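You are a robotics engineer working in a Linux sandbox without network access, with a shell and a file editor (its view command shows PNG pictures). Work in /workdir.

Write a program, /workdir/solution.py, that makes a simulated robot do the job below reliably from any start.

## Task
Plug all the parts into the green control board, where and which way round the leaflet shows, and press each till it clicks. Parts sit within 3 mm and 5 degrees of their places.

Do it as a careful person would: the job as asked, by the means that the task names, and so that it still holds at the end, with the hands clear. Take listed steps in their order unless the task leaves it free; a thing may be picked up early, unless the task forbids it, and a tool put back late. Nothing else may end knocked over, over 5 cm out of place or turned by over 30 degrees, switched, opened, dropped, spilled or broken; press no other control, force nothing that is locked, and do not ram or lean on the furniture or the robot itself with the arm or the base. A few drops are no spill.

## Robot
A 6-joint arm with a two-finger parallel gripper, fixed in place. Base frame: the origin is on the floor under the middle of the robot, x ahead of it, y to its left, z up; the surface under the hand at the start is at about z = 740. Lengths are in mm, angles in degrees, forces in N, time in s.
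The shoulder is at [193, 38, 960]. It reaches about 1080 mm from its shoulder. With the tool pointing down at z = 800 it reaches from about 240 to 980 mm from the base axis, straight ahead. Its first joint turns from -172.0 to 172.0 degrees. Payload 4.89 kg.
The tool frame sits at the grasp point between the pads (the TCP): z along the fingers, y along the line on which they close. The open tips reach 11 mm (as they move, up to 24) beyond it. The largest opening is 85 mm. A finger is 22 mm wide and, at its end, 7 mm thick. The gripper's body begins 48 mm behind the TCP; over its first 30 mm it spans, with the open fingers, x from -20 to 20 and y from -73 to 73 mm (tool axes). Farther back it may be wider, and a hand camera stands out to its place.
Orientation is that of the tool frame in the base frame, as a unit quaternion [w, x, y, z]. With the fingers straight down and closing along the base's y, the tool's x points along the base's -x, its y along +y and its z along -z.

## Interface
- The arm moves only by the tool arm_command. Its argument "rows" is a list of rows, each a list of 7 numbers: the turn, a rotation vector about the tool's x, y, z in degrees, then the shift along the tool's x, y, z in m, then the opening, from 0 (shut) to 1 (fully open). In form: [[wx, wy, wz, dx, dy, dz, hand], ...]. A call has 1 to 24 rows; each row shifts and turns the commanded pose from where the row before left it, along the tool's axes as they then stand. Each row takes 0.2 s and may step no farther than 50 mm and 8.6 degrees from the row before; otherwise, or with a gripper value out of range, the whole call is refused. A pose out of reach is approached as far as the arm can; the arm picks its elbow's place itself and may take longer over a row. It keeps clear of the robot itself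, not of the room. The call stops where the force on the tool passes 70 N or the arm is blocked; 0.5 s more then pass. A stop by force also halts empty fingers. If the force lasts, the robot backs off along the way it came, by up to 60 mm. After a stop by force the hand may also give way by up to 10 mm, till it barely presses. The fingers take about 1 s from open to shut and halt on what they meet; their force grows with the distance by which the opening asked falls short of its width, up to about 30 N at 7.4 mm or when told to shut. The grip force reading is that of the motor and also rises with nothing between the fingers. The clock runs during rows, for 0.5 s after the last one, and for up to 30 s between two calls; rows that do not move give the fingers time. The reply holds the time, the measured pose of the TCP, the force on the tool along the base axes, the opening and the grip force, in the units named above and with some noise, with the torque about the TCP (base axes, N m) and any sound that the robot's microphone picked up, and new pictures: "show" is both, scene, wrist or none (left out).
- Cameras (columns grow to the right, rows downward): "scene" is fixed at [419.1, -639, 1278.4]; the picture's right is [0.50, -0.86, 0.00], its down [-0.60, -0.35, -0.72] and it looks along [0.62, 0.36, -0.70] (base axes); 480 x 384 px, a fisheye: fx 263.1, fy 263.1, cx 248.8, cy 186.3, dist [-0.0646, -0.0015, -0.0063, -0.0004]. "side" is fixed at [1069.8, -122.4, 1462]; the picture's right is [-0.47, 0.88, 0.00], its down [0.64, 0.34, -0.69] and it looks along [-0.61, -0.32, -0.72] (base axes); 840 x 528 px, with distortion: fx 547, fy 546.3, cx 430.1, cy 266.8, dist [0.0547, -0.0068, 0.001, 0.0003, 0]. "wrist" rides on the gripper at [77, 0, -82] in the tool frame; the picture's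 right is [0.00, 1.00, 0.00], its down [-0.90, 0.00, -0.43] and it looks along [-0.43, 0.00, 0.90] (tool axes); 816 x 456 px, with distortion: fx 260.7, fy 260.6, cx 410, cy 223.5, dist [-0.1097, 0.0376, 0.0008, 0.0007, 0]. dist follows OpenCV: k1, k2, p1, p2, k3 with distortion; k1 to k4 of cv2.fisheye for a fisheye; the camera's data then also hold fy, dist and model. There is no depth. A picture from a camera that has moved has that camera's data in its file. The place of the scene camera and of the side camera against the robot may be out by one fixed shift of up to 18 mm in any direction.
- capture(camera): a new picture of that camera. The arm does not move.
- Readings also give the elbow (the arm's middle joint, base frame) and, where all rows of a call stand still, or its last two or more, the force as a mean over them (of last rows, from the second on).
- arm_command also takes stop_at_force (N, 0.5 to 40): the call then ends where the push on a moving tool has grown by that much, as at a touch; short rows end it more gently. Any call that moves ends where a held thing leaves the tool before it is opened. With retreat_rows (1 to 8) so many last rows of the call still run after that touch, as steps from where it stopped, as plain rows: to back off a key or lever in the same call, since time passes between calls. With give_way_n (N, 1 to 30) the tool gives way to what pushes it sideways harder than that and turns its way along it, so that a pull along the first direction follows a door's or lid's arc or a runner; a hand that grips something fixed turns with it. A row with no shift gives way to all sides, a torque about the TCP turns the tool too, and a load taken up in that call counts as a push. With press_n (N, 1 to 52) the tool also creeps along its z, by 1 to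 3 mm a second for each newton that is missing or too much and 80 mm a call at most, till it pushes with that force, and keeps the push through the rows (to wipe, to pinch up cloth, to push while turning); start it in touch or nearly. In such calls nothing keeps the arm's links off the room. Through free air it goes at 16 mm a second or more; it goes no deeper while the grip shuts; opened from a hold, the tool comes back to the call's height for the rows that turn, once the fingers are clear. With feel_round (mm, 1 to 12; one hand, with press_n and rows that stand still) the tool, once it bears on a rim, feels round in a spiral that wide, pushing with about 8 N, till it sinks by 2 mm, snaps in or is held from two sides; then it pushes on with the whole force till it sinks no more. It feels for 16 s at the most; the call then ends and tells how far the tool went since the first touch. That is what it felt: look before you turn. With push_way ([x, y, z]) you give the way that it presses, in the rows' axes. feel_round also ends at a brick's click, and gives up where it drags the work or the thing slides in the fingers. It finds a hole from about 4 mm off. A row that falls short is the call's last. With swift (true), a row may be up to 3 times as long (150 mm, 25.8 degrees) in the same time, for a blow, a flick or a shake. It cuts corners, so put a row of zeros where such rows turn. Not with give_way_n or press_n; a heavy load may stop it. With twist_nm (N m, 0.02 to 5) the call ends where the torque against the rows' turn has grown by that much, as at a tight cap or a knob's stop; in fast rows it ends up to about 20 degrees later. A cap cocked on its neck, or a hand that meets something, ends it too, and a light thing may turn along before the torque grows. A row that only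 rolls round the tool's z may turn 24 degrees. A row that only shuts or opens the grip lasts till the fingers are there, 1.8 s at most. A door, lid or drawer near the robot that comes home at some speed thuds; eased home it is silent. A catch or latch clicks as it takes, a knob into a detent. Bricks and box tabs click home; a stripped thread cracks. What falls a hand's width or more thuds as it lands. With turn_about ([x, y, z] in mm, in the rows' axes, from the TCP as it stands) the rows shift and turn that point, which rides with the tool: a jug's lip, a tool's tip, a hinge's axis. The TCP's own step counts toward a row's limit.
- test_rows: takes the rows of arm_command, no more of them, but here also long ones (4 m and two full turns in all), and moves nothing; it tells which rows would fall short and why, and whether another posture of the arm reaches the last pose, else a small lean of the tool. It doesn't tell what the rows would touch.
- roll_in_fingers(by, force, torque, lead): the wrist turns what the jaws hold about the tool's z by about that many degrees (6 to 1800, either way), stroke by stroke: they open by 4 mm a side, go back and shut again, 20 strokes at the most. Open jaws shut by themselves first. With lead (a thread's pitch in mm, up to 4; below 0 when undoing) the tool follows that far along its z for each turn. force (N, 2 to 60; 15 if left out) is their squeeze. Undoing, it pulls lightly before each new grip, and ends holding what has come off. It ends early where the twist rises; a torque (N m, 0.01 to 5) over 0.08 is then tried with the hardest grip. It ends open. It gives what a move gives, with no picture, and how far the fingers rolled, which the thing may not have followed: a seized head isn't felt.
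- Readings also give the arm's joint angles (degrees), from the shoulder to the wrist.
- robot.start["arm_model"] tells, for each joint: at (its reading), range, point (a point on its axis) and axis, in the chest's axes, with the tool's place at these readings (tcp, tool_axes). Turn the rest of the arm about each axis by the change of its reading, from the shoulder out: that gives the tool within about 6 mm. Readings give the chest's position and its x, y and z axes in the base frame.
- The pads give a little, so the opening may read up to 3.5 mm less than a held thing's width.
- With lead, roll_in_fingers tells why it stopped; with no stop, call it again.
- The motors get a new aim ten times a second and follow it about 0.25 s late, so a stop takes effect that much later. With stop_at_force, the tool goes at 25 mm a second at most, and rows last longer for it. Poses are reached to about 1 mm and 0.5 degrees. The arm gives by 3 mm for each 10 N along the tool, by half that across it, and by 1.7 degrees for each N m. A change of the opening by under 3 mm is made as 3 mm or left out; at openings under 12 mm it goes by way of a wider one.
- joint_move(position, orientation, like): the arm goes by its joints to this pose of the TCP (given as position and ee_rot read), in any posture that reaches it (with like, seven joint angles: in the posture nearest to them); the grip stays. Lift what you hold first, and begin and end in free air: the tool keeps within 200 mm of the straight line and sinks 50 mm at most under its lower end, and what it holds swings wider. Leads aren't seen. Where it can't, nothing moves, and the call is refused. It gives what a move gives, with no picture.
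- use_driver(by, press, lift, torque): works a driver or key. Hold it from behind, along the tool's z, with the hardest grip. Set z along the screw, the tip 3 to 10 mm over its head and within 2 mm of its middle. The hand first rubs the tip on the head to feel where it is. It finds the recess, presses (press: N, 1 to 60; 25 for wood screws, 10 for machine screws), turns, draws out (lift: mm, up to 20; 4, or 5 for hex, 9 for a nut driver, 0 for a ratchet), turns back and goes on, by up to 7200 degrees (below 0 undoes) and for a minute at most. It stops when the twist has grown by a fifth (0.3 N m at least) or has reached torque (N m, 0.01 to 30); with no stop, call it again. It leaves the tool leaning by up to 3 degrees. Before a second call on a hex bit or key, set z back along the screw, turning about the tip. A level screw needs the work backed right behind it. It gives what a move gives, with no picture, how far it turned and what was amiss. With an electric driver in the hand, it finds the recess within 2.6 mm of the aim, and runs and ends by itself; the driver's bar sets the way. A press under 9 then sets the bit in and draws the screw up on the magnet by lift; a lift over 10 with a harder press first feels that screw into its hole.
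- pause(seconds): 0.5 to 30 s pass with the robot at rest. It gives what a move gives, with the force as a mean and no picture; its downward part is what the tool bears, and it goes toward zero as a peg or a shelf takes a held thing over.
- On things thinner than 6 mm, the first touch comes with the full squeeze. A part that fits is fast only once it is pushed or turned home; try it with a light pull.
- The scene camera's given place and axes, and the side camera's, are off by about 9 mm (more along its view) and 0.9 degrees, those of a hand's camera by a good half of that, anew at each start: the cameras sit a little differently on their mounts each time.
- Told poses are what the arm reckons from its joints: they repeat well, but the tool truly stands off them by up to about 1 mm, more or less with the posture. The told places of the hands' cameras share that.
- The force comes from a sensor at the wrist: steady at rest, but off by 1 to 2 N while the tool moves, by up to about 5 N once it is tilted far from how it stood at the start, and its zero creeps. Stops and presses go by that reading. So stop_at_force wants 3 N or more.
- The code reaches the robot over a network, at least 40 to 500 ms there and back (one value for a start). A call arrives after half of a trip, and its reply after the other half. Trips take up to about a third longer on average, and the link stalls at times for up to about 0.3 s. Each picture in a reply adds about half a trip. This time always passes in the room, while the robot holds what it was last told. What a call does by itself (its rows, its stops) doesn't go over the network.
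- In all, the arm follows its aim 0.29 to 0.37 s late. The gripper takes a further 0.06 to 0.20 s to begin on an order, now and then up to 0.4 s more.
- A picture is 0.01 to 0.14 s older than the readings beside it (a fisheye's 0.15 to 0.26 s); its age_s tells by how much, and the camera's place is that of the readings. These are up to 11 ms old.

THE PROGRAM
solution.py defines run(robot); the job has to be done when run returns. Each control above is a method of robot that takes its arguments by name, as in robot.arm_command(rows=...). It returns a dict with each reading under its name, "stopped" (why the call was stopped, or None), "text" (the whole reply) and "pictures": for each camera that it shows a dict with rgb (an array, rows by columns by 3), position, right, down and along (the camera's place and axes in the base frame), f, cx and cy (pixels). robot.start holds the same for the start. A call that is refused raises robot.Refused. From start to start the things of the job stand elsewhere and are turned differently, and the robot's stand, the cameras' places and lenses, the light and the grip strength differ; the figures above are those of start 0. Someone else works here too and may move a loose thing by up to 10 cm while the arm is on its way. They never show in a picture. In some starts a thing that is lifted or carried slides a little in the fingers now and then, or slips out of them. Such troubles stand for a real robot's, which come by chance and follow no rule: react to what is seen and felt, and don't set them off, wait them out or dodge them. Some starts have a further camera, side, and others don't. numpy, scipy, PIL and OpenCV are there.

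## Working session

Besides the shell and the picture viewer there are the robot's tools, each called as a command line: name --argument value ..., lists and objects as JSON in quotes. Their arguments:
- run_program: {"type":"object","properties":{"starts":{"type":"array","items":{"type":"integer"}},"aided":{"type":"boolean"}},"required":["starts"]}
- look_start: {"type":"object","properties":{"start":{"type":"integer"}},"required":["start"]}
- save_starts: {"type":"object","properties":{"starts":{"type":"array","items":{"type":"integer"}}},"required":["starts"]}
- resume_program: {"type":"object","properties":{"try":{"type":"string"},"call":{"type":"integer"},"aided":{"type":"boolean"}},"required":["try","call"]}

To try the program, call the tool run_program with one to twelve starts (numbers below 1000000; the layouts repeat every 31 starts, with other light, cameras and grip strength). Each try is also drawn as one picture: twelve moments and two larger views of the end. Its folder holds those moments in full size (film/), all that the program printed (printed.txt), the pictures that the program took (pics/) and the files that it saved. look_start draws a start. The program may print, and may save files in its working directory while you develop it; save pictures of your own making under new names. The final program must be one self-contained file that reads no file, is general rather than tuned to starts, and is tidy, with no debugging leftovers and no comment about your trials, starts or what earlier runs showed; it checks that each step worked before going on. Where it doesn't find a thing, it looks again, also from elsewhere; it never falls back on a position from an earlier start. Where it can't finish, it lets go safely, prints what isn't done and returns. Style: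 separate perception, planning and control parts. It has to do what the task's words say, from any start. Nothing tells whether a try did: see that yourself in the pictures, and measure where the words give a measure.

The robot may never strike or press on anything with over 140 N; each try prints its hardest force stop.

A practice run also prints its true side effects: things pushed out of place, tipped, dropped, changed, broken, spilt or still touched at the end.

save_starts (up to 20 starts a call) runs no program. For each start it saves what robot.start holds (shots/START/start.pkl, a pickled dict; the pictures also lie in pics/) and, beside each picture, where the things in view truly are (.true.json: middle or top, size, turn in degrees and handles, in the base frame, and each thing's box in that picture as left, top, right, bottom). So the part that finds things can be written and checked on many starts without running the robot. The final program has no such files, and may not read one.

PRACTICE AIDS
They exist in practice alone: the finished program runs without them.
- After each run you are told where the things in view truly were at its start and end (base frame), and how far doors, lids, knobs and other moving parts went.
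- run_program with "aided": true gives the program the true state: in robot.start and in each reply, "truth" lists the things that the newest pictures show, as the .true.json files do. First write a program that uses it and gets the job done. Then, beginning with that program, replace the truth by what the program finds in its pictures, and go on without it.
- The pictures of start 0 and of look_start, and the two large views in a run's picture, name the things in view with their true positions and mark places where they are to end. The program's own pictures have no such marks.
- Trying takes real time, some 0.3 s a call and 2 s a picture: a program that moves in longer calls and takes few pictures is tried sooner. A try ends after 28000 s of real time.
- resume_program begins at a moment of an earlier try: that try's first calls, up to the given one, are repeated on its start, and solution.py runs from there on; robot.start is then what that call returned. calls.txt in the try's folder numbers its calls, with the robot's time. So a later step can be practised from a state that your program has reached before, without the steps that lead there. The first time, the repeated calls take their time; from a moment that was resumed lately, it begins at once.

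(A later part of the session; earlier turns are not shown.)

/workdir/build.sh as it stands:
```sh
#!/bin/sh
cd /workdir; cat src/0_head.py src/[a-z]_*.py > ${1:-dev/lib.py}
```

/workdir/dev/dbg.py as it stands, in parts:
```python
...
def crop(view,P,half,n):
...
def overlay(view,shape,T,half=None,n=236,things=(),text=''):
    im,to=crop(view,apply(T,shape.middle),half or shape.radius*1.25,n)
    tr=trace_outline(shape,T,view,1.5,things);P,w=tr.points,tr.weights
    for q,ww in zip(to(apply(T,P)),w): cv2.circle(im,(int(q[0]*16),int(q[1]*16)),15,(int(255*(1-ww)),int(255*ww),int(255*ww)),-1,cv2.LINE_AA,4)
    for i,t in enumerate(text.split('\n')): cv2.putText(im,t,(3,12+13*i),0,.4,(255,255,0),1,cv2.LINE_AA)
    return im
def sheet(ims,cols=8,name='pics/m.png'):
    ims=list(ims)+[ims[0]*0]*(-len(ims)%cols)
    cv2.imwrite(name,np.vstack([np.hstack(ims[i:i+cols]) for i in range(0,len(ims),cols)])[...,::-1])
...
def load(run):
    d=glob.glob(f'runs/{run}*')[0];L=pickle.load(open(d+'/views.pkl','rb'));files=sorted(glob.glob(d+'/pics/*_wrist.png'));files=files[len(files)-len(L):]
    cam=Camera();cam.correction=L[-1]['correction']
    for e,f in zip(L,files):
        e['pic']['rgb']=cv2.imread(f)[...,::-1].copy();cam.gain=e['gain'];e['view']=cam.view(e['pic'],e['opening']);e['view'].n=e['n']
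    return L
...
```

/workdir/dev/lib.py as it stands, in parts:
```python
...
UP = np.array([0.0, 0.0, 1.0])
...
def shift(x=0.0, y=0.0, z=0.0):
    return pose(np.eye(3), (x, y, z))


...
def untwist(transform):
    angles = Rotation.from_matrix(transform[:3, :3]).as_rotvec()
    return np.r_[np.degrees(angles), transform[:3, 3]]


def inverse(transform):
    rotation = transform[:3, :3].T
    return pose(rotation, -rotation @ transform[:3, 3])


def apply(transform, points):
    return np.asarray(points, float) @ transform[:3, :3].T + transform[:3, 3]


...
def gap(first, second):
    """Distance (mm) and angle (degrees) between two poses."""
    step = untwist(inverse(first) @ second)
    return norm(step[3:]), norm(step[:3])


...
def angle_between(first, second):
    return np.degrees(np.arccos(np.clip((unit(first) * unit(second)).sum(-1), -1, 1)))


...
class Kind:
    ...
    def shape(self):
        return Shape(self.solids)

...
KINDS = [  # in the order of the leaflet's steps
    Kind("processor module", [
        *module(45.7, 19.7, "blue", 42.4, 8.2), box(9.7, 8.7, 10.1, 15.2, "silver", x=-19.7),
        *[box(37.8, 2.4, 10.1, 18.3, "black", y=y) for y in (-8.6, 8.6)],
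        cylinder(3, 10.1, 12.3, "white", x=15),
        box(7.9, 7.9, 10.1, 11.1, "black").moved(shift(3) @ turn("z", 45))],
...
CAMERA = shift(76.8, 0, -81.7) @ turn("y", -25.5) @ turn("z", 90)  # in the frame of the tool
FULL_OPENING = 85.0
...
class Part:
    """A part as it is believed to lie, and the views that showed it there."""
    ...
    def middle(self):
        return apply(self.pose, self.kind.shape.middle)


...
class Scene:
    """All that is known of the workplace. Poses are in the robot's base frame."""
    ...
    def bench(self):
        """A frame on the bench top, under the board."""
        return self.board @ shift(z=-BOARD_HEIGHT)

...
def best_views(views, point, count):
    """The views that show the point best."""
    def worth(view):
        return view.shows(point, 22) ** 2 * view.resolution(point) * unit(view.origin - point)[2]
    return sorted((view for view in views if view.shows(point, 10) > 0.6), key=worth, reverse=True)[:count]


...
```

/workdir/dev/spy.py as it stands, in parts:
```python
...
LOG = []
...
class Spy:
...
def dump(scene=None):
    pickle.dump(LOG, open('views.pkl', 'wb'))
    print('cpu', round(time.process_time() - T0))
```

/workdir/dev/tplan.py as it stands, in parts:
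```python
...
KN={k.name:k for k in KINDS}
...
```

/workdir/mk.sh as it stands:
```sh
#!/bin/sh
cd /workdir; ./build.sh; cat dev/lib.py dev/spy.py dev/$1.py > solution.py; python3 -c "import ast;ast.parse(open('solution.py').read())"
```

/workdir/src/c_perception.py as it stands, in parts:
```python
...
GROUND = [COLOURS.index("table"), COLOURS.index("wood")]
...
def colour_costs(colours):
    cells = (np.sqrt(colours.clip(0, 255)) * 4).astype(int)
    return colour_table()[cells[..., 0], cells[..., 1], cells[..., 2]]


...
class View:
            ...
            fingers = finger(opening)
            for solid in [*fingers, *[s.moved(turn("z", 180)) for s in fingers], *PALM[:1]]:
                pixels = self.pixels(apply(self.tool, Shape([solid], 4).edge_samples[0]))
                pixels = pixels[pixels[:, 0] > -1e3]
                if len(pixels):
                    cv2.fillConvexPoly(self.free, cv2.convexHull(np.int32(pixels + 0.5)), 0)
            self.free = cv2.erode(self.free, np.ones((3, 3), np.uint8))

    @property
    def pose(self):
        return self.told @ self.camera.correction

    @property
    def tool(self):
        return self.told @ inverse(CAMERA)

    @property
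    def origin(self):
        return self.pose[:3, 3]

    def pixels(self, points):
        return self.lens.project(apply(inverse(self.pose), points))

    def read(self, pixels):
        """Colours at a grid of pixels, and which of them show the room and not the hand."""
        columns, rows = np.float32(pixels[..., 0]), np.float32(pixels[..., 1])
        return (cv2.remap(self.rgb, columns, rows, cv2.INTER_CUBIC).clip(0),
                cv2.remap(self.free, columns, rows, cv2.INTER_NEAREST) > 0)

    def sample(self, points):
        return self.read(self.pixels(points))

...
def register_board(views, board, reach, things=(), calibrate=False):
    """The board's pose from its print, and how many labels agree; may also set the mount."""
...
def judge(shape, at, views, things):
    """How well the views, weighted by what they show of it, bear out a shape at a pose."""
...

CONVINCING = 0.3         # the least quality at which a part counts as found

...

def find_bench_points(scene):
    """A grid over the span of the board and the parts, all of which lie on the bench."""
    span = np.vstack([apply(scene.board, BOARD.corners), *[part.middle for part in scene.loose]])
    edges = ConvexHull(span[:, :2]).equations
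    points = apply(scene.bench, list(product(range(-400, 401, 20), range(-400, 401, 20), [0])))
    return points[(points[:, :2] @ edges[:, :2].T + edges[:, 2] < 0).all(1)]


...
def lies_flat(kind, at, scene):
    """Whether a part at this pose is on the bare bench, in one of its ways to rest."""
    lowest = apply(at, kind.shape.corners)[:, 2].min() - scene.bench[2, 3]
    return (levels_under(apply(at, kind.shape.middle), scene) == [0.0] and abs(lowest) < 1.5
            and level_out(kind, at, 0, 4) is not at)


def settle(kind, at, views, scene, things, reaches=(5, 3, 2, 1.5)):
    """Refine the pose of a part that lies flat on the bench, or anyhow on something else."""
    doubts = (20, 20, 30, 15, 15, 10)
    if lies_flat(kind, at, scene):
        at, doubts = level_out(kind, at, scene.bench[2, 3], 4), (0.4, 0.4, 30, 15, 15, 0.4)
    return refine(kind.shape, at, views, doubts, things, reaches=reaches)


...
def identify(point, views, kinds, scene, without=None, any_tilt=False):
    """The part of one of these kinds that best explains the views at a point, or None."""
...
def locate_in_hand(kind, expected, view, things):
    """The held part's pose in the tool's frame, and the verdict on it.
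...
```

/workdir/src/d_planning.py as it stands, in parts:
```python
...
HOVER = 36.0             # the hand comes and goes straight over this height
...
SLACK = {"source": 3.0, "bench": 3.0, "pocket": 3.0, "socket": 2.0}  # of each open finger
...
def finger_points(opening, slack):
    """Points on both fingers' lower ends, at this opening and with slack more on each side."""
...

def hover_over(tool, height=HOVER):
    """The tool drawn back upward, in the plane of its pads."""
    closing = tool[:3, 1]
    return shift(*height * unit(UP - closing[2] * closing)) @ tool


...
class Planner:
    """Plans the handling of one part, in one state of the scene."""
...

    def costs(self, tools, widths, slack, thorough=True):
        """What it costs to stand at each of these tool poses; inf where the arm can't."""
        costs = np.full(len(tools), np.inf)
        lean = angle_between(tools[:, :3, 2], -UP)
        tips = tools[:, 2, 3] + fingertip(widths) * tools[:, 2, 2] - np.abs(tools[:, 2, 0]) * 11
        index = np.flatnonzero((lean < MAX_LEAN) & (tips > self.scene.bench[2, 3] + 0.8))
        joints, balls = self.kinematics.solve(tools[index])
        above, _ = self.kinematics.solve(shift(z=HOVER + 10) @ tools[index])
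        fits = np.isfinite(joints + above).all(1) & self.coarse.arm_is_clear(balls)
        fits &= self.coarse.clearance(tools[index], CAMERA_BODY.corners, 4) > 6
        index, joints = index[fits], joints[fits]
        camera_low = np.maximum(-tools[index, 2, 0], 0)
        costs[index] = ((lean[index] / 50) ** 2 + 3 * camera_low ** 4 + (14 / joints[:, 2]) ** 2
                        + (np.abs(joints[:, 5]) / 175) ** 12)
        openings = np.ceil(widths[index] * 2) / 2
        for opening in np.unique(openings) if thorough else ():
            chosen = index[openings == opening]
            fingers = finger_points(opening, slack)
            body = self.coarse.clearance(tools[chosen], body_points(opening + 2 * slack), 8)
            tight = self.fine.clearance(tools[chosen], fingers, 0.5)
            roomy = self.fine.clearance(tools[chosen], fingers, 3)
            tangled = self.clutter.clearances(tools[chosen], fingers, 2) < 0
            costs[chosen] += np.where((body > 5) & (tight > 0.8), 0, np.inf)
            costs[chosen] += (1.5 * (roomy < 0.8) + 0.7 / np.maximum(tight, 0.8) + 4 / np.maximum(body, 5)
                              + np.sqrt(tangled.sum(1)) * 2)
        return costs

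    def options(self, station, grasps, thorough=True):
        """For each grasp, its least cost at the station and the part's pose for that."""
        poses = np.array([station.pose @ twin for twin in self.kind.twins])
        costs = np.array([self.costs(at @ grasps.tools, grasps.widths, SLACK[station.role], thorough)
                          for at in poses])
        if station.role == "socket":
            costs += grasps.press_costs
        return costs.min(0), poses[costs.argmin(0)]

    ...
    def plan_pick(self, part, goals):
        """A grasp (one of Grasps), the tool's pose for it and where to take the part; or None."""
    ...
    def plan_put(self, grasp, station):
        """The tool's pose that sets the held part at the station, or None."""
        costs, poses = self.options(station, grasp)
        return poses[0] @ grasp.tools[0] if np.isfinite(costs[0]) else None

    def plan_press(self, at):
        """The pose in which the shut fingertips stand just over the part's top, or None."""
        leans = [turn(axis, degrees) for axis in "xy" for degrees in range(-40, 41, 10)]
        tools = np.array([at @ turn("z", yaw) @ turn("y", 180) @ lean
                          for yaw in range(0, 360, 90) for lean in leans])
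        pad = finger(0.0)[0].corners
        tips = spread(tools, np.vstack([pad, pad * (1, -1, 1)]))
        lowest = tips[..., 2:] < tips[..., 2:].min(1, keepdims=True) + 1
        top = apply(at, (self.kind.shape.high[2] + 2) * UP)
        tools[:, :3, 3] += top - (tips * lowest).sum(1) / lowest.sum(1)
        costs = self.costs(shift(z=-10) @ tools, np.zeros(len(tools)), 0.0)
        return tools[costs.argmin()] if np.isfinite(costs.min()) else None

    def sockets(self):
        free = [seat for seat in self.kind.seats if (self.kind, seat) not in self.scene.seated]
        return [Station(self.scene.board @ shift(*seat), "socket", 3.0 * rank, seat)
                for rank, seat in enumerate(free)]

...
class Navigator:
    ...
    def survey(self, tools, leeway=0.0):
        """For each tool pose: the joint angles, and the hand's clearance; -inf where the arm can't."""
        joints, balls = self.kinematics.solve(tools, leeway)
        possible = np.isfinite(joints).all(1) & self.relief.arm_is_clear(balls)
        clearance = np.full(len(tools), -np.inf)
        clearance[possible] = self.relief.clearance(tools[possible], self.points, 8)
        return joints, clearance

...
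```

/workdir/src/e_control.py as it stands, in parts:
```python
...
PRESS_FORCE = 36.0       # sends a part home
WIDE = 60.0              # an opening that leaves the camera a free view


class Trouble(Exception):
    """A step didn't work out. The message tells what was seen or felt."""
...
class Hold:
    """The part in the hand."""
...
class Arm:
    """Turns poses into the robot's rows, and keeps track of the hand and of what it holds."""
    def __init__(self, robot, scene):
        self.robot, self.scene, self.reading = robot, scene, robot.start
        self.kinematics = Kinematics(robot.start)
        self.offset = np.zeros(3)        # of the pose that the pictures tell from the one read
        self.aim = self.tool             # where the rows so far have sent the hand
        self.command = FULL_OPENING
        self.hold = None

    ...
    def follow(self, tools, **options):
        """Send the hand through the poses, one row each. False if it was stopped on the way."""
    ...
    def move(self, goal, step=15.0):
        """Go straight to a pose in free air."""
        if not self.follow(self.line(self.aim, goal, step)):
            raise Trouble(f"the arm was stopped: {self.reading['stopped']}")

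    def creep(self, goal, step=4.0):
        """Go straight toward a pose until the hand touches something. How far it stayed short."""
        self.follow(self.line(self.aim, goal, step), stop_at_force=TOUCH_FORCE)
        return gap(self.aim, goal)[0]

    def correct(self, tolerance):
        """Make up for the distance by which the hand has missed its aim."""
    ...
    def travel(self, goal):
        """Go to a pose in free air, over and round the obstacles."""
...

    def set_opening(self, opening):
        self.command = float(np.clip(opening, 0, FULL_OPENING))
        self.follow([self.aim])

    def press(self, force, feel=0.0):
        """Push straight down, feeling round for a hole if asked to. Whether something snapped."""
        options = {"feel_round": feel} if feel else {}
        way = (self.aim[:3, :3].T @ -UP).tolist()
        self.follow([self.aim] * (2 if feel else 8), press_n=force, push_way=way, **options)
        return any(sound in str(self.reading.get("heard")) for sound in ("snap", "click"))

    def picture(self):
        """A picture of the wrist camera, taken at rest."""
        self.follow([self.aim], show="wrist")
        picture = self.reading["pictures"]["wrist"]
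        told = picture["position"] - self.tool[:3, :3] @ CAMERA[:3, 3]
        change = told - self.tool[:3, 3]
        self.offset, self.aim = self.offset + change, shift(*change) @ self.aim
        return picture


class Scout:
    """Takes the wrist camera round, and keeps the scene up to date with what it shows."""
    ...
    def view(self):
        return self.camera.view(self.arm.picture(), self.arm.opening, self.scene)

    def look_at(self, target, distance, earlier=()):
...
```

View /workdir/start0/pics/000_side.png

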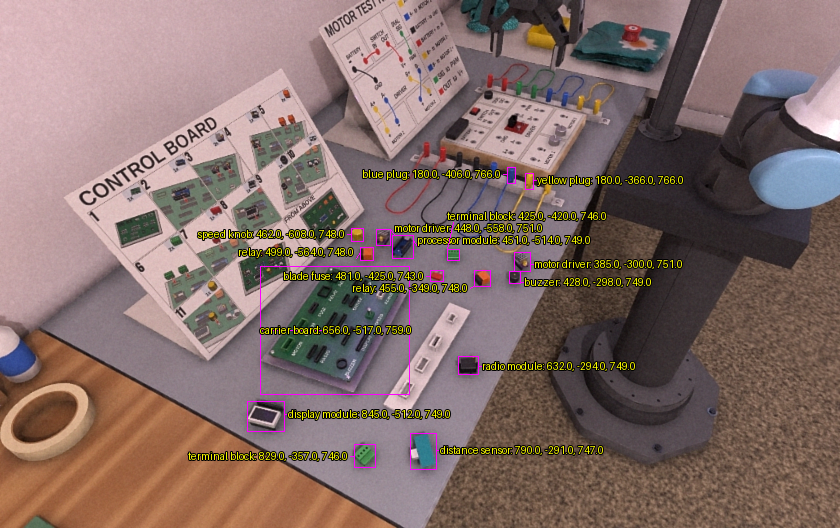

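```bash
cd /workdir && cat dev/tplan.py; cat truthlist.py; python3 -c "
import json;d=json.load(open('shots/0/pics/000_side.true.json')) if __import__('os').path.exists('shots/0/pics/000_side.true.json') else None
print(json.dumps(d)[:3000])"; ls shots/0 shots/0/pics; cat runs/010_start1/printed.txt; ls runs/010_start1 runs/010_start1/pics | head -30
```

```text
import sys,time,pickle;sys.path[:0]=['/workdir','/workdir/dev']
from lib import *
from truthlist import things
import os;os.chdir('/workdir')
KN={k.name:k for k in KINDS}
def true_part(t):
    k=KN[t['name']];roll=0 if t['tilt']<45 else t['tilt'];yaw=t['yaw']
    T=turn('z',yaw)@turn('x',roll)
    if k.name=='terminal block': T=T@turn('z',180)
    T=shift(*t['centre'][:2],0)@T@shift(*-k.shape.middle)
    return Part(k,shift(z=t['foot_top_z'][0]-apply(T,k.shape.corners)[:,2].min())@T)
def true_scene(s):
    T=things(s);b=[t for t in T if t['name']=='carrier board'][0]
    sc=Scene(board=shift(*b['centre'][:2],758)@turn('z',b['yaw']))
    sc.loose=[true_part(t) for t in T if t['name'] in KN]
    return sc,T
if __name__=='__main__':
    st=pickle.load(open('shots/0/start.pkl','rb'));K=Kinematics(st);print(vars(K))
    q=np.delete(st['joint angles'],2);F=K.forward(q);print(F.round(3),K.solve(F[None])[0],q)
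    for q in ([20,40,60,140,60,100],[-120,10,100,70,130,-140]): print(K.solve(K.forward(q)[None])[0])
    for k in KINDS:
        t=time.time();g=grasps_of(k);print(k.name,len(g.costs),np.unique(g.widths.round()),g.costs.min().round(2),round(time.time()-t,1))
import json,glob,sys
def things(s):
    out={}
    for f in glob.glob(f'shots/{s}/pics/*.true.json'):
        for t in json.load(open(f))['things']:
            if 'size' in t: out[(t['name'],tuple(t['centre']))]=t
    return sorted(out.values(),key=lambda t:t['name'])
if __name__=='__main__':
    for s in sys.argv[1:]:
        print('==',s)
        for t in things(s):
            print('  ',t['name'],t['centre'],t['size'],t['yaw'],t['tilt'],t['foot_top_z'],{k:v for k,v in t.items() if k not in('name','centre','size','yaw','tilt','foot_top_z','box')})
{"time_s": 0.0, "things": [{"name": "carrier board", "centre": [656.0, -517.0, 759.0], "size": [220.0, 160.0, 38.0], "yaw": -173.0, "tilt": 0, "foot_top_z": [740.0, 778.0], "box": [260, 266, 409, 394]}, {"name": "processor module", "centre": [451.0, -514.0, 749.0], "size": [48.0, 20.0, 18.0], "yaw": 1.0, "tilt": 0, "foot_top_z": [740.0, 758.0], "box": [392, 235, 413, 258]}, {"name": "motor driver", "centre": [385.0, -300.0, 751.0], "size": [24.0, 18.0, 21.0], "yaw": 58.0, "tilt": 0, "foot_top_z": [740.0, 761.0], "box": [514, 252, 530, 271]}, {"name": "motor driver", "centre": [448.0, -558.0, 751.0], "size": [24.0, 18.0, 21.0], "yaw": 5.0, "tilt": 0, "foot_top_z": [740.0, 761.0], "box": [376, 229, 390, 245]}, {"name": "radio module", "centre": [632.0, -294.0, 749.0], "size": [30.0, 18.0, 26.0], "yaw": -60.0, "tilt": 91, "foot_top_z": [740.0, 758.0], "box": [458, 356, 478, 374]}, {"name": "relay", "centre": [499.0, -564.0, 748.0], "size": [19.0, 16.0, 22.0], "yaw": -149.0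, "tilt": 90, "foot_top_z": [740.0, 755.0], "box": [360, 247, 373, 260]}, {"name": "relay", "centre": [455.0, -349.0, 748.0], "size": [19.0, 16.0, 22.0], "yaw": -121.0, "tilt": 90, "foot_top_z": [740.0, 755.0], "box": [474, 270, 490, 286]}, {"name": "terminal block", "centre": [425.0, -420.0, 746.0], "size": [21.0, 13.0, 20.0], "yaw": -64.0, "tilt": 90, "foot_top_z": [740.0, 753.0], "box": [447, 249, 459, 260]}, {"name": "terminal block", "centre": [829.0, -357.0, 746.0], "size": [21.0, 13.0, 20.0], "yaw": -14.0, "tilt": 90, "foot_top_z": [740.0, 753.0], "box": [354, 444, 375, 467]}, {"name": "blade fuse", "centre": [481.0, -425.0, 743.0], "size": [19.0, 5.0, 20.0], "yaw": 94.0, "tilt": 90, "foot_top_z": [740.0, 745.0], "box": [430, 270, 443, 281]}, {"name": "display module", "centre": [845.0, -512.0, 749.0], "size": [40.0, 30.0, 18.0], "yaw": 103.0, "tilt": 0, "foot_top_z": [740.0, 758.0], "box": [247, 401, 284, 431]}, {"name": "buzzer", "centre": [428.0, -298.0, 749.0], "size": [19.0, 19.0, 17.0], "yaw": 80.0, "tilt": 0, "foot_top_z": [740.0, 757.0], "box": [509, 271, 520, 283]}, {"name": "distance sensor", "centre": [790.0, -291.0, 747.0], "size": [45.0, 14.0, 29.0], "yaw": -137.0, "tilt": 90, "foot_top_z": [740.0, 754.0], "box": [410, 433, 436, 469]}, {"name": "speed knob", "centre": [462.0, -608.0, 748.0], "size": [19.0, 19.0, 17.0], "yaw": -5.0, "tilt": 0, "foot_top_z": [740.0, 757.0], "box": [351, 228, 363, 241]}, {"name": "yellow plug", "centre": [180.0, -366.0, 766.0], "size": [13.0, 13.0, 47.0], "yaw": 0.0, "tilt": 0, "foot_top_z": [743.0, 790.0], "box": [525, 173, 533, 189]}, {"name": "blue plug", "centre": [180.0, -406.0, 766.0], "size": [13.0, 13.0, 47.0], "yaw": 0.0, "tilt": 0, "foot_top_z": [743.0, 790.0], "box": [507, 167, 515, 183]}]}
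shots/0:
pics
start.pkl

shots/0/pics:
000_scene.json
000_scene.png
000_scene.true.json
000_side.json
000_side.png
000_side.true.json
000_wrist.json
000_wrist.png
000_wrist.true.json
mount [-0.29 -0.34  0.38  2.91  1.79 -0.  ] board [-178.79  600.54 -491.08  757.65] views 38 t 289.5
motor driver      [ 418. -615.  750.] up [-0. -0.  1.] q 0.32 ev 586
radio module      [ 748. -305.  749.] up [ 0.  1. -0.] q 0.59 ev 1476
relay             [ 392. -425.  748.] up [-0.  1. -0.] q 0.48 ev 1759
relay             [ 699. -615.  747.] up [-0.  1. -0.] q 0.48 ev 1591
terminal block    [ 791. -457.  746.] up [-0.    1.   -0.01] q 0.36 ev 1186
terminal block    [ 373. -365.  746.] up [-0.    1.   -0.01] q 0.36 ev 1460
blade fuse        [ 562. -306.  742.] up [-0.  1.  0.] q 0.48 ev 820
display module    [ 778. -395.  749.] up [0. 0. 1.] q 0.45 ev 1567
buzzer            [ 516. -287.  748.] up [ 0. -0.  1.] q 0.53 ev 665
distance sensor   [ 629. -335.  750.] up [-0.13  0.98  0.15] q 0.34 ev 1862
speed knob        [ 426. -564.  748.] up [0. 0. 1.] q 0.52 ev 1243
missing ['processor module', 'motor driver']
cpu 103
runs/010_start1:
calls.txt
film
film.png
pics
printed.txt
solution.py
views.pkl

runs/010_start1/pics:
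000_scene.json
000_scene.png
000_side.json
000_side.png
000_wrist.json
000_wrist.png
002_wrist.json
002_wrist.png
005_wrist.json
005_wrist.png
008_wrist.json
008_wrist.png
011_wrist.json
011_wrist.png
014_wrist.json
014_wrist.png
017_wrist.json
017_wrist.png
020_wrist.json
020_wrist.png
```

```bash
cd /workdir && python3 - <<'EOF'
import re
p='src/e_control.py'; s=open(p).read()
s=s.replace('''WIDE = 60.0              # an opening that leaves the camera a free view
''','''HANDLINGS = 10           # of one part, before it is given up
''')
s=s.replace('''        self.offset = np.zeros(3)        # of the pose that the pictures tell from the one read
''','''        self.offset = np.zeros(3)        # of the place that the pictures tell from the one read
        self.alignments = 0
''')
s=s.replace('''    def picture(self):
        """A picture of the wrist camera, taken at rest."""
        self.follow([self.aim], show="wrist")
        picture = self.reading["pictures"]["wrist"]
        told = picture["position"] - self.tool[:3, :3] @ CAMERA[:3, 3]
        change = told - self.tool[:3, 3]
        self.offset, self.aim = self.offset + change, shift(*change) @ self.aim
        return picture
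''','''    def picture(self):
        """A picture of the wrist camera, taken at rest."""
        self.follow([self.aim], show="wrist")
        return self.reading["pictures"]["wrist"]

    def align(self, told):
        """Bring the readings into line with the tool's place as the newest picture tells it."""
        self.alignments += 1
        change = (told - self.tool)[:3, 3] / self.alignments
        self.offset, self.aim = self.offset + change, shift(*change) @ self.aim
''')
s=s.replace('''        return self.camera.view(self.arm.picture(), self.arm.opening, self.scene)
''','''        view = self.camera.view(self.arm.picture(), self.arm.opening, self.scene)
        self.arm.align(view.tool)
        return view
''')
s=s.replace('''    def set_opening(self, opening):
        self.command = float(np.clip(opening, 0, FULL_OPENING))
        self.follow([self.aim])
''','''    def set_opening(self, opening):
        self.command = float(np.clip(opening, 0, FULL_OPENING))
        self.follow([self.aim])
        self.follow([self.aim] * 2)

    def check_hold(self):
        """Raise if the part is no longer between the fingers."""
        if self.hold is not None and self.opening < 0.5 * self.hold.width:
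            self.hold = None
            raise Trouble("the part has left the fingers")
''')
s=s.replace('''    @property
    def in_tool(self):
        return inverse(self.grasp.tools[0])
''','''    @property
    def in_tool(self):
        return inverse(self.grasp.tools[0])

    @in_tool.setter
    def in_tool(self, at):
        self.grasp.tools[0] = inverse(at)

    @property
    def width(self):
        return self.grasp.widths[0]
''')
s+='''
    def find(self, kind):
        """The loose parts of a kind, each just seen where it lies."""
        scene = self.scene
        near = scene.bench[:3, 3]
        for part in [part for part in scene.loose if part.kind is kind]:
            near = part.middle
            found = self.study(part)
            if found is not None and found.kind is kind:
                yield found

    def study(self, part):
        """Look at a part afresh from two sides, and replace it in the scene by what lies there."""
        scene, views = self.scene, []
        for _ in range(2):
            views.append(self.look_at(part.middle, 145, views))
        things = scene.things(part)
        at = settle(part.kind, part.pose, views, scene, things)
        found = [Part(part.kind, at, views, judge(part.kind.shape, at, views, things)),
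                 identify(part.middle, views, [part.kind], scene, part)]
        best = max(filter(None, found), key=lambda part: part.verdict.score)
        scene.loose.remove(part)
        if best.verdict.quality < CONVINCING:
            return None
        scene.loose.append(best)
        return best

    def confirm(self, part):
        """See, from just over it, that a part still lies there, and exactly where."""
        view, things = self.view(), self.scene.things(part)
        views = [view] if lies_flat(part.kind, part.pose, self.scene) else [view, *part.views]
        at = settle(part.kind, part.pose, views, self.scene, things, (4, 2.5, 1.5))
        verdict = judge(part.kind.shape, at, [view], things)
        note("confirm", untwist(inverse(part.pose) @ at), verdict)
        if verdict.quality < 0.6 * CONVINCING or max(gap(at, part.pose)) > 6:
            raise Trouble("the part isn't where it was seen")
        part.pose = at

    # ---- the part in the hand, and its place ----

    def measure_hold(self, view):
        hold = self.arm.hold
        at, verdict = locate_in_hand(hold.kind, hold.in_tool, view, self.scene.things())
        note("in hand", untwist(at @ inverse(hold.in_tool))[:3], (at - hold.in_tool)[:3, 3], verdict)
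        hold.in_tool = at

    def measure_board(self, view):
        scene, hold = self.scene, self.arm.hold
        things = scene.things() + [(hold.kind.shape, view.tool @ hold.in_tool)]
        board, agreeing = register_board([view], scene.board, 4, things)
        note("board", untwist(inverse(scene.board) @ board), agreeing)
        if agreeing >= 2:
            scene.board = board


class Fitter:
    """Carries out the job, part by part."""

    def __init__(self, robot):
        self.scene = Scene()
        self.arm = Arm(robot, self.scene)
        self.scout = Scout(self.arm, self.scene)

    def planner(self, kind, without=None):
        return Planner(self.arm.kinematics, self.scene, kind, without)

    def fit(self, kind):
        """Bring one more part of this kind into a socket. Whether that worked."""
        before = len(self.scene.seated)
        for _ in range(HANDLINGS):
            try:
                self.handle(kind)
            except Trouble as trouble:
                print(f"{kind.name}: {trouble}")
                return False
            if len(self.scene.seated) > before:
                return True
        return False

    def handle(self, kind):
        """Pick a part up once, and take it to its socket or to a place for a better grasp."""
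        for part in self.scout.find(kind):
            planner = self.planner(kind, part)
            plan = planner.plan_pick(part, planner.sockets())
            if plan is not None:
                grasp, tool, station = plan
                note("plan", kind.name, part.verdict, part.pose[2, :3], station.role, grasp.widths, grasp.costs, grasp.press_costs, "lean", angle_between(tool[:3, 2], -UP))
                self.pick(part, grasp, tool)
                return self.put(station)
        raise Trouble("no grasp was found")

    def pick(self, part, grasp, tool):
        arm = self.arm
        from_part = inverse(part.pose) @ tool
        arm.command = open_width(grasp.widths[0], "source")
        arm.travel(hover_over(tool))
        self.scout.confirm(part)
        tool = part.pose @ from_part
        arm.move(hover_over(tool))
        arm.correct(0.4)
        short = arm.creep(tool)
        if short > 1.5:
            raise Trouble(f"the fingers met something {short:.0f} mm over the grasp")
        arm.correct(0.3)
        held_at = inverse(arm.tool) @ part.pose @ inverse(from_part) @ inverse(grasp.tools[0]) @ grasp.tools[0] @ from_part
        arm.set_opening(0)
        note("grip", arm.opening, grasp.widths, arm.reading["force"], untwist(inverse(tool) @ arm.tool))
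        if abs(arm.opening - grasp.widths[0]) > 2.5:
            raise Trouble(f"the fingers closed to {arm.opening:.1f} mm, not {grasp.widths[0]:.1f}")
        self.scene.loose.remove(part)
        arm.hold = Hold(part.kind, grasp)
        self.scout.measure_hold(self.scout.view())
        arm.move(hover_over(tool), 6)
        arm.check_hold()

    def put(self, station):
        arm, scene, hold = self.arm, self.scene, self.arm.hold
        tool = self.planner(hold.kind).plan_put(hold.grasp, station)
        if tool is None:
            raise Trouble("the part can't be set there as it is held")
        place = inverse(scene.board) @ tool @ hold.in_tool
        arm.travel(hover_over(tool))
        view = self.scout.view()
        self.scout.measure_hold(view)
        if station.role == "socket":
            self.scout.measure_board(view)
        target = scene.board @ place
        tool = target @ inverse(hold.in_tool)
        note("put lean", angle_between(tool[:3, 2], -UP))
        if station.role == "bench":
            arm.move(hover_over(tool, 6), 8)
            arm.creep(hover_over(tool, -0.7), 1.0)
        else:
            entry = hold.kind.entry if station.role == "socket" else 11
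            arm.move(shift(z=entry + 14) @ tool, 8)
            arm.creep(shift(z=entry + 2.5) @ tool)
            arm.correct(0.2)
            self.scout.view()
            snapped = arm.press(PRESS_FORCE if station.role == "socket" else 10, 2.5)
            miss = untwist(inverse(target) @ arm.tool @ hold.in_tool)
            note("pressed", snapped, miss, "base", (arm.tool @ hold.in_tool - target)[:3, 3])
            self.scout.view()
            if station.role == "socket" and not snapped:
                snapped = arm.press(45)
                note("again", snapped, untwist(inverse(target) @ arm.tool @ hold.in_tool))
        arm.hold = None
        arm.set_opening(open_width(hold.width, station.role))
        arm.creep(hover_over(arm.aim, 12))
        arm.move(hover_over(arm.aim, HOVER - 12))
        if station.role == "socket":
            scene.seated.append((hold.kind, station.seat))
        else:
            scene.loose.append(Part(hold.kind, target))
'''
s=s.replace('''        held_at = inverse(arm.tool) @ part.pose @ inverse(from_part) @ inverse(grasp.tools[0]) @ grasp.tools[0] @ from_part
''','')
open(p,'w').write(s)

p='src/d_planning.py'; s=open(p).read()
s=s.replace('''def hover_over(tool''','''def open_width(width, role):
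    """How far the fingers open round a part. To less than 14 mm they don't go directly."""
    return max(width + 2 * SLACK[role], 14.0)


def hover_over(tool''')
s=s.replace('''    def costs(self, tools, widths, slack, thorough=True):''','''    def costs(self, tools, widths, role, thorough=True):''')
s=s.replace('''            chosen = index[openings == opening]
            fingers = finger_points(opening, slack)
''','''            chosen = index[openings == opening]
            slack = (open_width(opening, role) - opening) / 2 if role else 0.0
            fingers = finger_points(opening, slack)
''')
s=s.replace("grasps.widths, SLACK[station.role], thorough)","grasps.widths, station.role, thorough)")
s=s.replace("np.zeros(len(tools)), 0.0)","np.zeros(len(tools)), None)")
open(p,'w').write(s)
p='src/c_perception.py'; s=open(p).read()
s=s.replace("CONVINCING = 0.3  ","CONVINCING = 0.25 ")
open(p,'w').write(s)
EOF
cat >> dev/spy.py <<'EOF'
def note(*a):
    def f(x):
        if isinstance(x, Verdict): return f'[ev {x.evidence:.0f} c {x.colour:.2f} o {x.outline:.2f} q {x.quality:.2f}]'
        if isinstance(x, float): return f'{x:.2f}'
        return str(x)
    print(f'  v{len(LOG) - 1}', *map(f, a))
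EOF
cat > dev/m_all.py <<'EOF'
def run(robot):
    robot = Spy(robot); fitter = Fitter(robot); scene = fitter.scene
    try:
        fitter.scout.survey()
        print('mount', untwist(fitter.scout.camera.correction), 'board', untwist(scene.board)[2:], 'views', len(LOG), 't', fitter.arm.reading['time_s'])
        for p in sorted(scene.loose, key=lambda p: KINDS.index(p.kind)):
            print(f'{p.kind.name:17} {p.middle.round()} up {p.pose[2,:3]} q {p.verdict.quality:.2f} ev {p.verdict.evidence:.0f}')
        print('missing', [k.name for k in Counter([k for k in KINDS for _ in k.seats]) - Counter(p.kind for p in scene.loose)])
        for kind in KINDS:
            for _ in kind.seats:
                print('==', kind.name, 'call', robot.n, 't', fitter.arm.reading['time_s'])
                if not fitter.fit(kind):
                    if fitter.arm.hold: return
                    fitter.arm.command = max(fitter.arm.command, fitter.arm.opening + 6)
                    fitter.arm.move(hover_over(fitter.arm.aim))
        v = []
        for _ in range(3): v.append(fitter.scout.look_at(scene.board[:3, 3], 170, v))
    finally:
        dump()
EOF
./mk.sh m_all; grep -n "def search" -A32 src/e_control.py | head -5
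```

```text
224:    def search(self, wanted, near, views):
225-        """Look round, adding to the views, until the scene holds the wanted kinds of parts."""
226-        scene = self.scene
227-        grid = apply(scene.leaflet, list(product(range(-360, 361, 120), range(-480, 1, 110), [0])))
228-        grid = grid[np.argsort(norm(grid - near, axis=1))]
```

```bash
cd /workdir && python3 - <<'EOF'
p='src/c_perception.py'; s=open(p).read()
s=s.replace('''def find_bench_points(scene):''','''def bench_share(views, point):
    """How much of what the views show round a point has the bench's colour; 1 if they show none."""
    square = point + np.array([list(product(range(-50, 51, 10), range(-50, 51, 10), [0]))])
    colours = np.vstack([colours[seen] for colours, seen in (view.sample(square) for view in views)])
    return (colour_costs(colours)[:, GROUND[0]] < 2).mean() if len(colours) else 1.0


def find_bench_points(scene):''')
open(p,'w').write(s)
p='src/e_control.py'; s=open(p).read()
s=s.replace('''        grid = grid[np.argsort(norm(grid - near, axis=1))]
''','''        grid = [point for point in grid[np.argsort(norm(grid - near, axis=1))]
                if bench_share(views, point) > 0.2]
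''')
open(p,'w').write(s)
EOF
./mk.sh m_all
```

```text
(no output)
```

run_program --starts '[0]'

```text
start 0: the program ran to its end; ended at 310 s after 139 calls; force stops 0; side effects: cb radio0 is still touched; picture: runs/011_start0/film.png
truly, at the start (base frame, mm): carrier board middle [656.0, -517.0, 759.0], turned -173.0 degrees; processor module middle [451.0, -514.0, 749.0], turned 1.0 degrees; motor driver middle [385.0, -300.0, 751.0], turned 58.0 degrees; motor driver middle [448.0, -558.0, 751.0], turned 5.0 degrees; radio module middle [632.0, -294.0, 749.0], turned -60.0 degrees; relay middle [499.0, -564.0, 748.0], turned -149.0 degrees; relay middle [455.0, -349.0, 748.0], turned -121.0 degrees; terminal block middle [425.0, -420.0, 746.0], turned -64.0 degrees; terminal block middle [829.0, -357.0, 746.0], turned -14.0 degrees; blade fuse middle [481.0, -425.0, 743.0], turned 94.0 degrees; display module middle [845.0, -512.0, 749.0], turned 103.0 degrees; buzzer middle [428.0, -298.0, 749.0], turned 80.0 degrees; distance sensor middle [790.0, -291.0, 747.0], turned -137.0 degrees; speed knob middle [462.0, -608.0, 748.0], turned -5.0 degrees; yellow plug middle [180.0, -366.0, 766.0], turned 0.0 degrees; blue plug middle [180.0, -406.0, 766.0], turned 0.0 degrees
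truly, at the end (base frame, mm): carrier board middle [655.0, -516.0, 759.0], turned -173.0 degrees; processor module middle [670.0, -515.0, 767.0], turned -173.0 degrees; motor driver middle [578.0, -525.0, 768.0], turned -173.0 degrees; motor driver middle [615.0, -521.0, 768.0], turned -173.0 degrees; radio module middle [632.0, -294.0, 785.0], turned -60.0 degrees; relay middle [499.0, -564.0, 748.0], turned -149.0 degrees; relay middle [455.0, -349.0, 748.0], turned -121.0 degrees; terminal block middle [425.0, -420.0, 746.0], turned -64.0 degrees; terminal block middle [829.0, -357.0, 746.0], turned -14.0 degrees; blade fuse middle [481.0, -425.0, 743.0], turned 94.0 degrees; display module middle [845.0, -512.0, 749.0], turned 103.0 degrees; buzzer middle [428.0, -298.0, 749.0], turned 80.0 degrees; distance sensor middle [790.0, -291.0, 747.0], turned -137.0 degrees; speed knob middle [462.0, -608.0, 748.0], turned -5.0 degrees; parts holder middle [640.0, -356.0, 748.0], turned -180.0 degrees; yellow lead middle [283.0, -346.0, 748.0]
9 o 0.53 q 0.20]
  v18 board [0.   0.   0.01 0.1  0.13 0.01] 7
  v18 put lean 0.21
   #53 t157.8 {'press_n': 36.0, 'feel_round': 2.5} heard=snap went=[-0.2, 0.3, -4.6] F=[-0.1, 0.6, 3.3] w=19.5 :: stopped in row 2: it sank and bears again, or is held from two sides; the commanded pose is now the 
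  v19 pressed True [-0.11  0.07 -0.05 -0.29  0.15 -0.22] base [ 0.31 -0.11 -0.22]
== motor driver call 58 t 164.0
  v22 plan motor driver [ev 565 c 0.64 o 0.78 q 0.50] [-0. -0.  1.] socket [17.8] [0.58] [0.37] lean 0.08
  v23 confirm [ 0.04 -0.07  0.96  0.15 -0.04 -0.09] [ev 720 c 0.54 o 0.71 q 0.38]
  v23 grip 16.80 [17.8] [0.1, 0.5, 1.2] [ 0.21  0.36  0.   -0.25  0.18 -0.19]
  v24 in hand [-0.02 -1.23  0.05] [-0.19 -0.09 -0.13] [ev 495 c 0.41 o 0.59 q 0.24]
  v25 in hand [ 0.01 -0.07 -0.03] [-0.04  0.04 -0.1 ] [ev -34 c 0.32 o 0.27 q 0.09]
  v25 board [ 0.    0.   -0.01  0.24  0.02  0.5 ] 6
  v25 put lean 1.30
   #86 t217.3 {'press_n': 36.0, 'feel_round': 2.5} heard=snap went=[0.5, -0.6, -1.1] F=[-2.9, 4.1, 3.6] w=16.8 :: stopped in row 2: it sank and bears again, or is held from two sides; the commanded pose is now the 
  v26 pressed True [-1.12  0.1  -0.07 -0.39 -0.03 -0.38] base [ 0.39  0.07 -0.38]
== motor driver call 91 t 223.6
  v29 plan motor driver [ev 696 c 0.73 o 0.71 q 0.52] [-0.  0.  1.] socket [17.8] [0.58] [0.37] lean 0.12
  v30 confirm [ 0.01 -0.12 -0.46  0.35 -0.29 -0.02] [ev 672 c 0.51 o 0.64 q 0.33]
  v30 grip 16.80 [17.8] [-0.2, -0.3, 1.0] [-0.12 -0.05  0.01 -0.33  0.54 -0.52]
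  v31 in hand [ 0.02 -0.01 -0.07] [ 0.3  -0.02  0.26] [ev 451 c 0.43 o 0.64 q 0.28]
  v32 in hand [ 0.03 -1.09 -0.1 ] [-0.21 -0.21 -0.08] [ev -90 c 0.33 o 0.31 q 0.10]
  v32 board [ 0.    0.   -0.05  0.12  0.15 -0.11] 3
  v32 put lean 1.10
   #115 t268.9 {'press_n': 36.0, 'feel_round': 2.5} heard=snap went=[0.0, 0.2, -1.1] F=[-3.1, 3.9, 4.1] w=16.8 :: stopped in row 2: it sank and bears again, or is held from two sides; the commanded pose is now the 
  v33 pressed True [-0.08 -1.07  0.07  0.44 -0.21  0.37] base [-0.46  0.15  0.37]
== radio module call 120 t 276.1
  v36 plan radio module [ev 1592 c 0.73 o 0.70 q 0.51] [ 0.  1. -0.] bench [29.7] [2.29] [4.76] lean 25.09
  v37 confirm [-0.04 -0.32  0.03  0.2   0.08  0.14] [ev 620 c 0.54 o 0.63 q 0.34]
  v37 grip 30.00 [29.7] [-0.4, 0.0, 0.3] [ 0.11  0.09 -0.04 -0.19 -0.21  0.33]
  v38 in hand [-0.01 -2.61 -0.03] [-0.32 -0.05 -0.62] [ev 744 c 0.54 o 0.51 q 0.28]
radio module: the part can't be set there as it is held
cpu 72
```

```bash
cd /workdir && head -30 runs/011_start0/printed.txt && cat > dev/v1.py <<'EOF'
import sys;sys.path.insert(0,'/workdir/dev')
from dbg import *
L=load(sys.argv[1]);ims=[]
idx=[int(a) for a in sys.argv[2:]] or [i for i,e in enumerate(L) if e['hold']]
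for i in idx:
    e=L[i];v=e['view'];k=KN[e['hold'][0]];T=v.tool@e['hold'][1]
    ims.append(crop(v,apply(T,k.shape.middle),k.shape.radius*1.25,300)[0]);ims.append(overlay(v,k.shape,T,n=300,text=f'v{i} {k.name}'))
sheet(ims,6)
EOF
python3 dev/v1.py 011
```

```text
mount [-0.1  -0.45 -0.23 -1.27  1.28  4.36] board [-173.08  655.78 -516.81  758.55] views 14 t 101.4
processor module  [ 450. -514.  750.] up [ 0. -0.  1.] q 0.35 ev 1887
motor driver      [ 448. -558.  751.] up [ 0. -0.  1.] q 0.35 ev 512
motor driver      [ 386. -300.  752.] up [ 0. -0.  1.] q 0.50 ev 591
radio module      [ 632. -294.  750.] up [-0.  1. -0.] q 0.61 ev 1535
relay             [ 499. -564.  749.] up [ 0.  1. -0.] q 0.56 ev 1803
relay             [ 456. -349.  749.] up [-0.  1. -0.] q 0.37 ev 1141
terminal block    [ 425. -420.  748.] up [ 0.    1.   -0.01] q 0.45 ev 1357
terminal block    [ 829. -357.  747.] up [ 0.    1.   -0.01] q 0.41 ev 1035
blade fuse        [ 481. -425.  743.] up [-0.  1.  0.] q 0.55 ev 755
display module    [ 845. -512.  750.] up [ 0. -0.  1.] q 0.50 ev 2434
buzzer            [ 428. -299.  749.] up [ 0. -0.  1.] q 0.59 ev 776
buzzer            [ 449. -622.  750.] up [ 0.86 -0.28  0.43] q 0.26 ev 46
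distance sensor   [ 790. -290.  748.] up [ 0.  1. -0.] q 0.40 ev 2155
speed knob        [ 462. -608.  749.] up [ 0.  0. -1.] q 0.62 ev 1415
missing []
== processor module call 28 t 101.4
  v15 plan processor module [ev 2051 c 0.51 o 0.61 q 0.31] [0. 0. 1.] socket [19.7] [0.46] [0.32] lean 0.26
  v16 confirm [-0.36  0.02  0.21 -0.23 -0.14  0.04] [ev 2028 c 0.53 o 0.63 q 0.33]
  v16 grip 19.50 [19.7] [0.3, 0.0, 0.4] [ 0.24  0.03  0.25  0.11  0.4  -0.14]
  v17 in hand [ 0.02  0.57 -0.06] [-0.04 -0.   -0.03] [ev 1371 c 0.43 o 0.65 q 0.28]
  v18 in hand [-0.14 -0.4  -0.04] [ 0.09  0.06 -0.09] [ev 539 c 0.39 o 0.53 q 0.20]
  v18 board [0.   0.   0.01 0.1  0.13 0.01] 7
  v18 put lean 0.21
   #53 t157.8 {'press_n': 36.0, 'feel_round': 2.5} heard=snap went=[-0.2, 0.3, -4.6] F=[-0.1, 0.6, 3.3] w=19.5 :: stopped in row 2: it sank and bears again, or is held from two sides; the commanded pose is now the 
  v19 pressed True [-0.11  0.07 -0.05 -0.29  0.15 -0.22] base [ 0.31 -0.11 -0.22]
== motor driver call 58 t 164.0
  v22 plan motor driver [ev 565 c 0.64 o 0.78 q 0.50] [-0. -0.  1.] socket [17.8] [0.58] [0.37] lean 0.08
  v23 confirm [ 0.04 -0.07  0.96  0.15 -0.04 -0.09] [ev 720 c 0.54 o 0.71 q 0.38]
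  v23 grip 16.80 [17.8] [0.1, 0.5, 1.2] [ 0.21  0.36  0.   -0.25  0.18 -0.19]
```

View /workdir/pics/m.png

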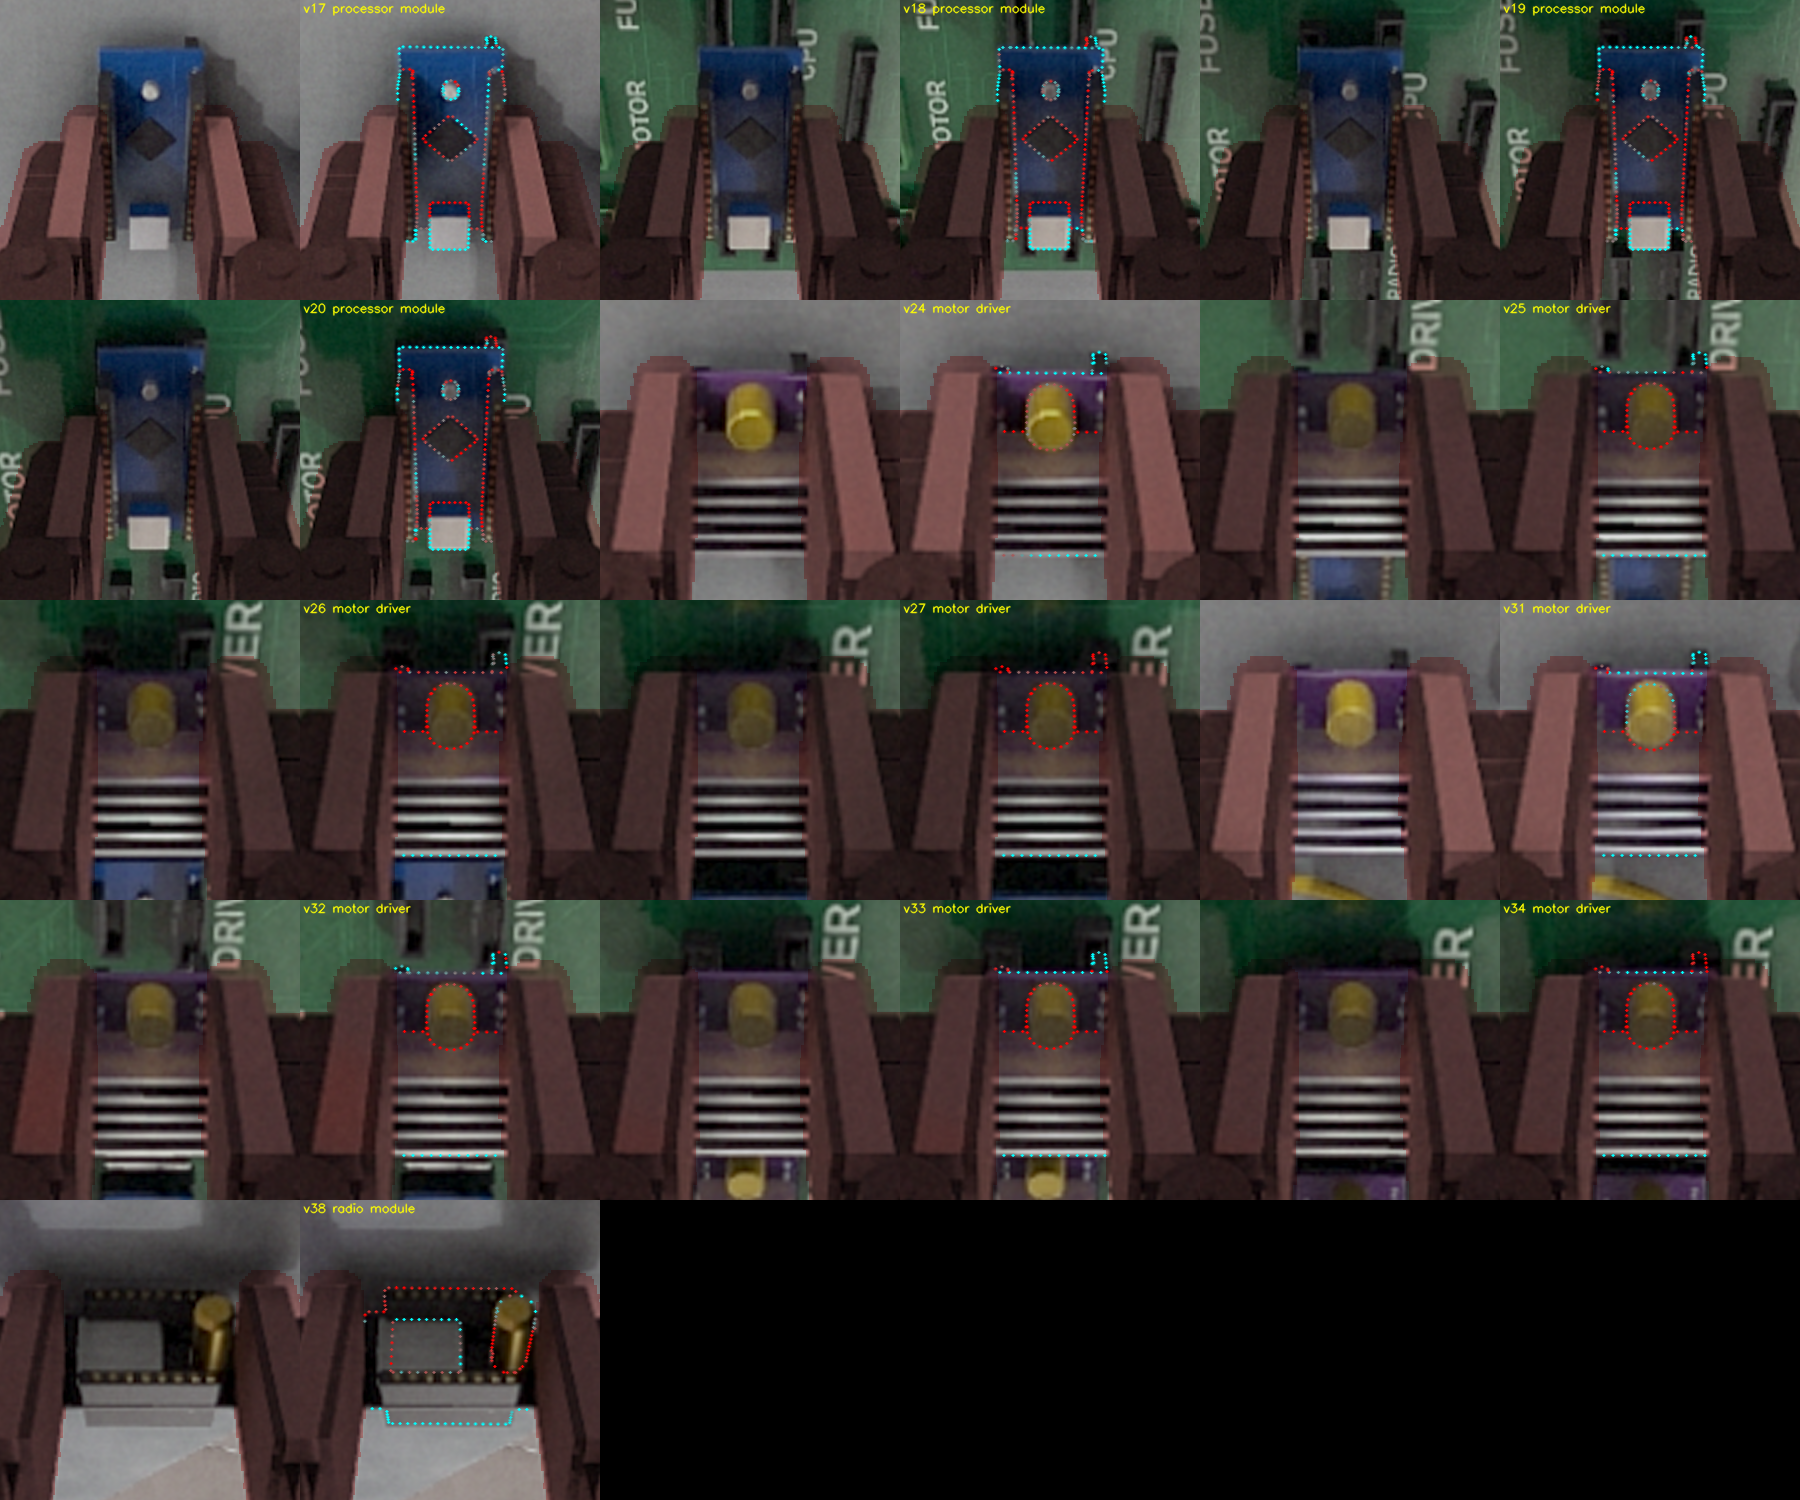

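```bash
cd /workdir && cat > dev/v2.py <<'EOF'
import sys;sys.path.insert(0,'/workdir/dev')
from dbg import *
L=load(sys.argv[1]);V=[e['view'] for e in L];ims=[]
for P in eval(sys.argv[2]):
    P=np.array(P,float)
    for v in best_views(V,P,4): ims.append(crop(v,P,float(sys.argv[3]),360)[0])
sheet(ims,4)
EOF
python3 dev/v2.py 011 "[(462,-608,749),(428,-298,749),(425,-420,746)]" 18
```

```text
(no output)
```

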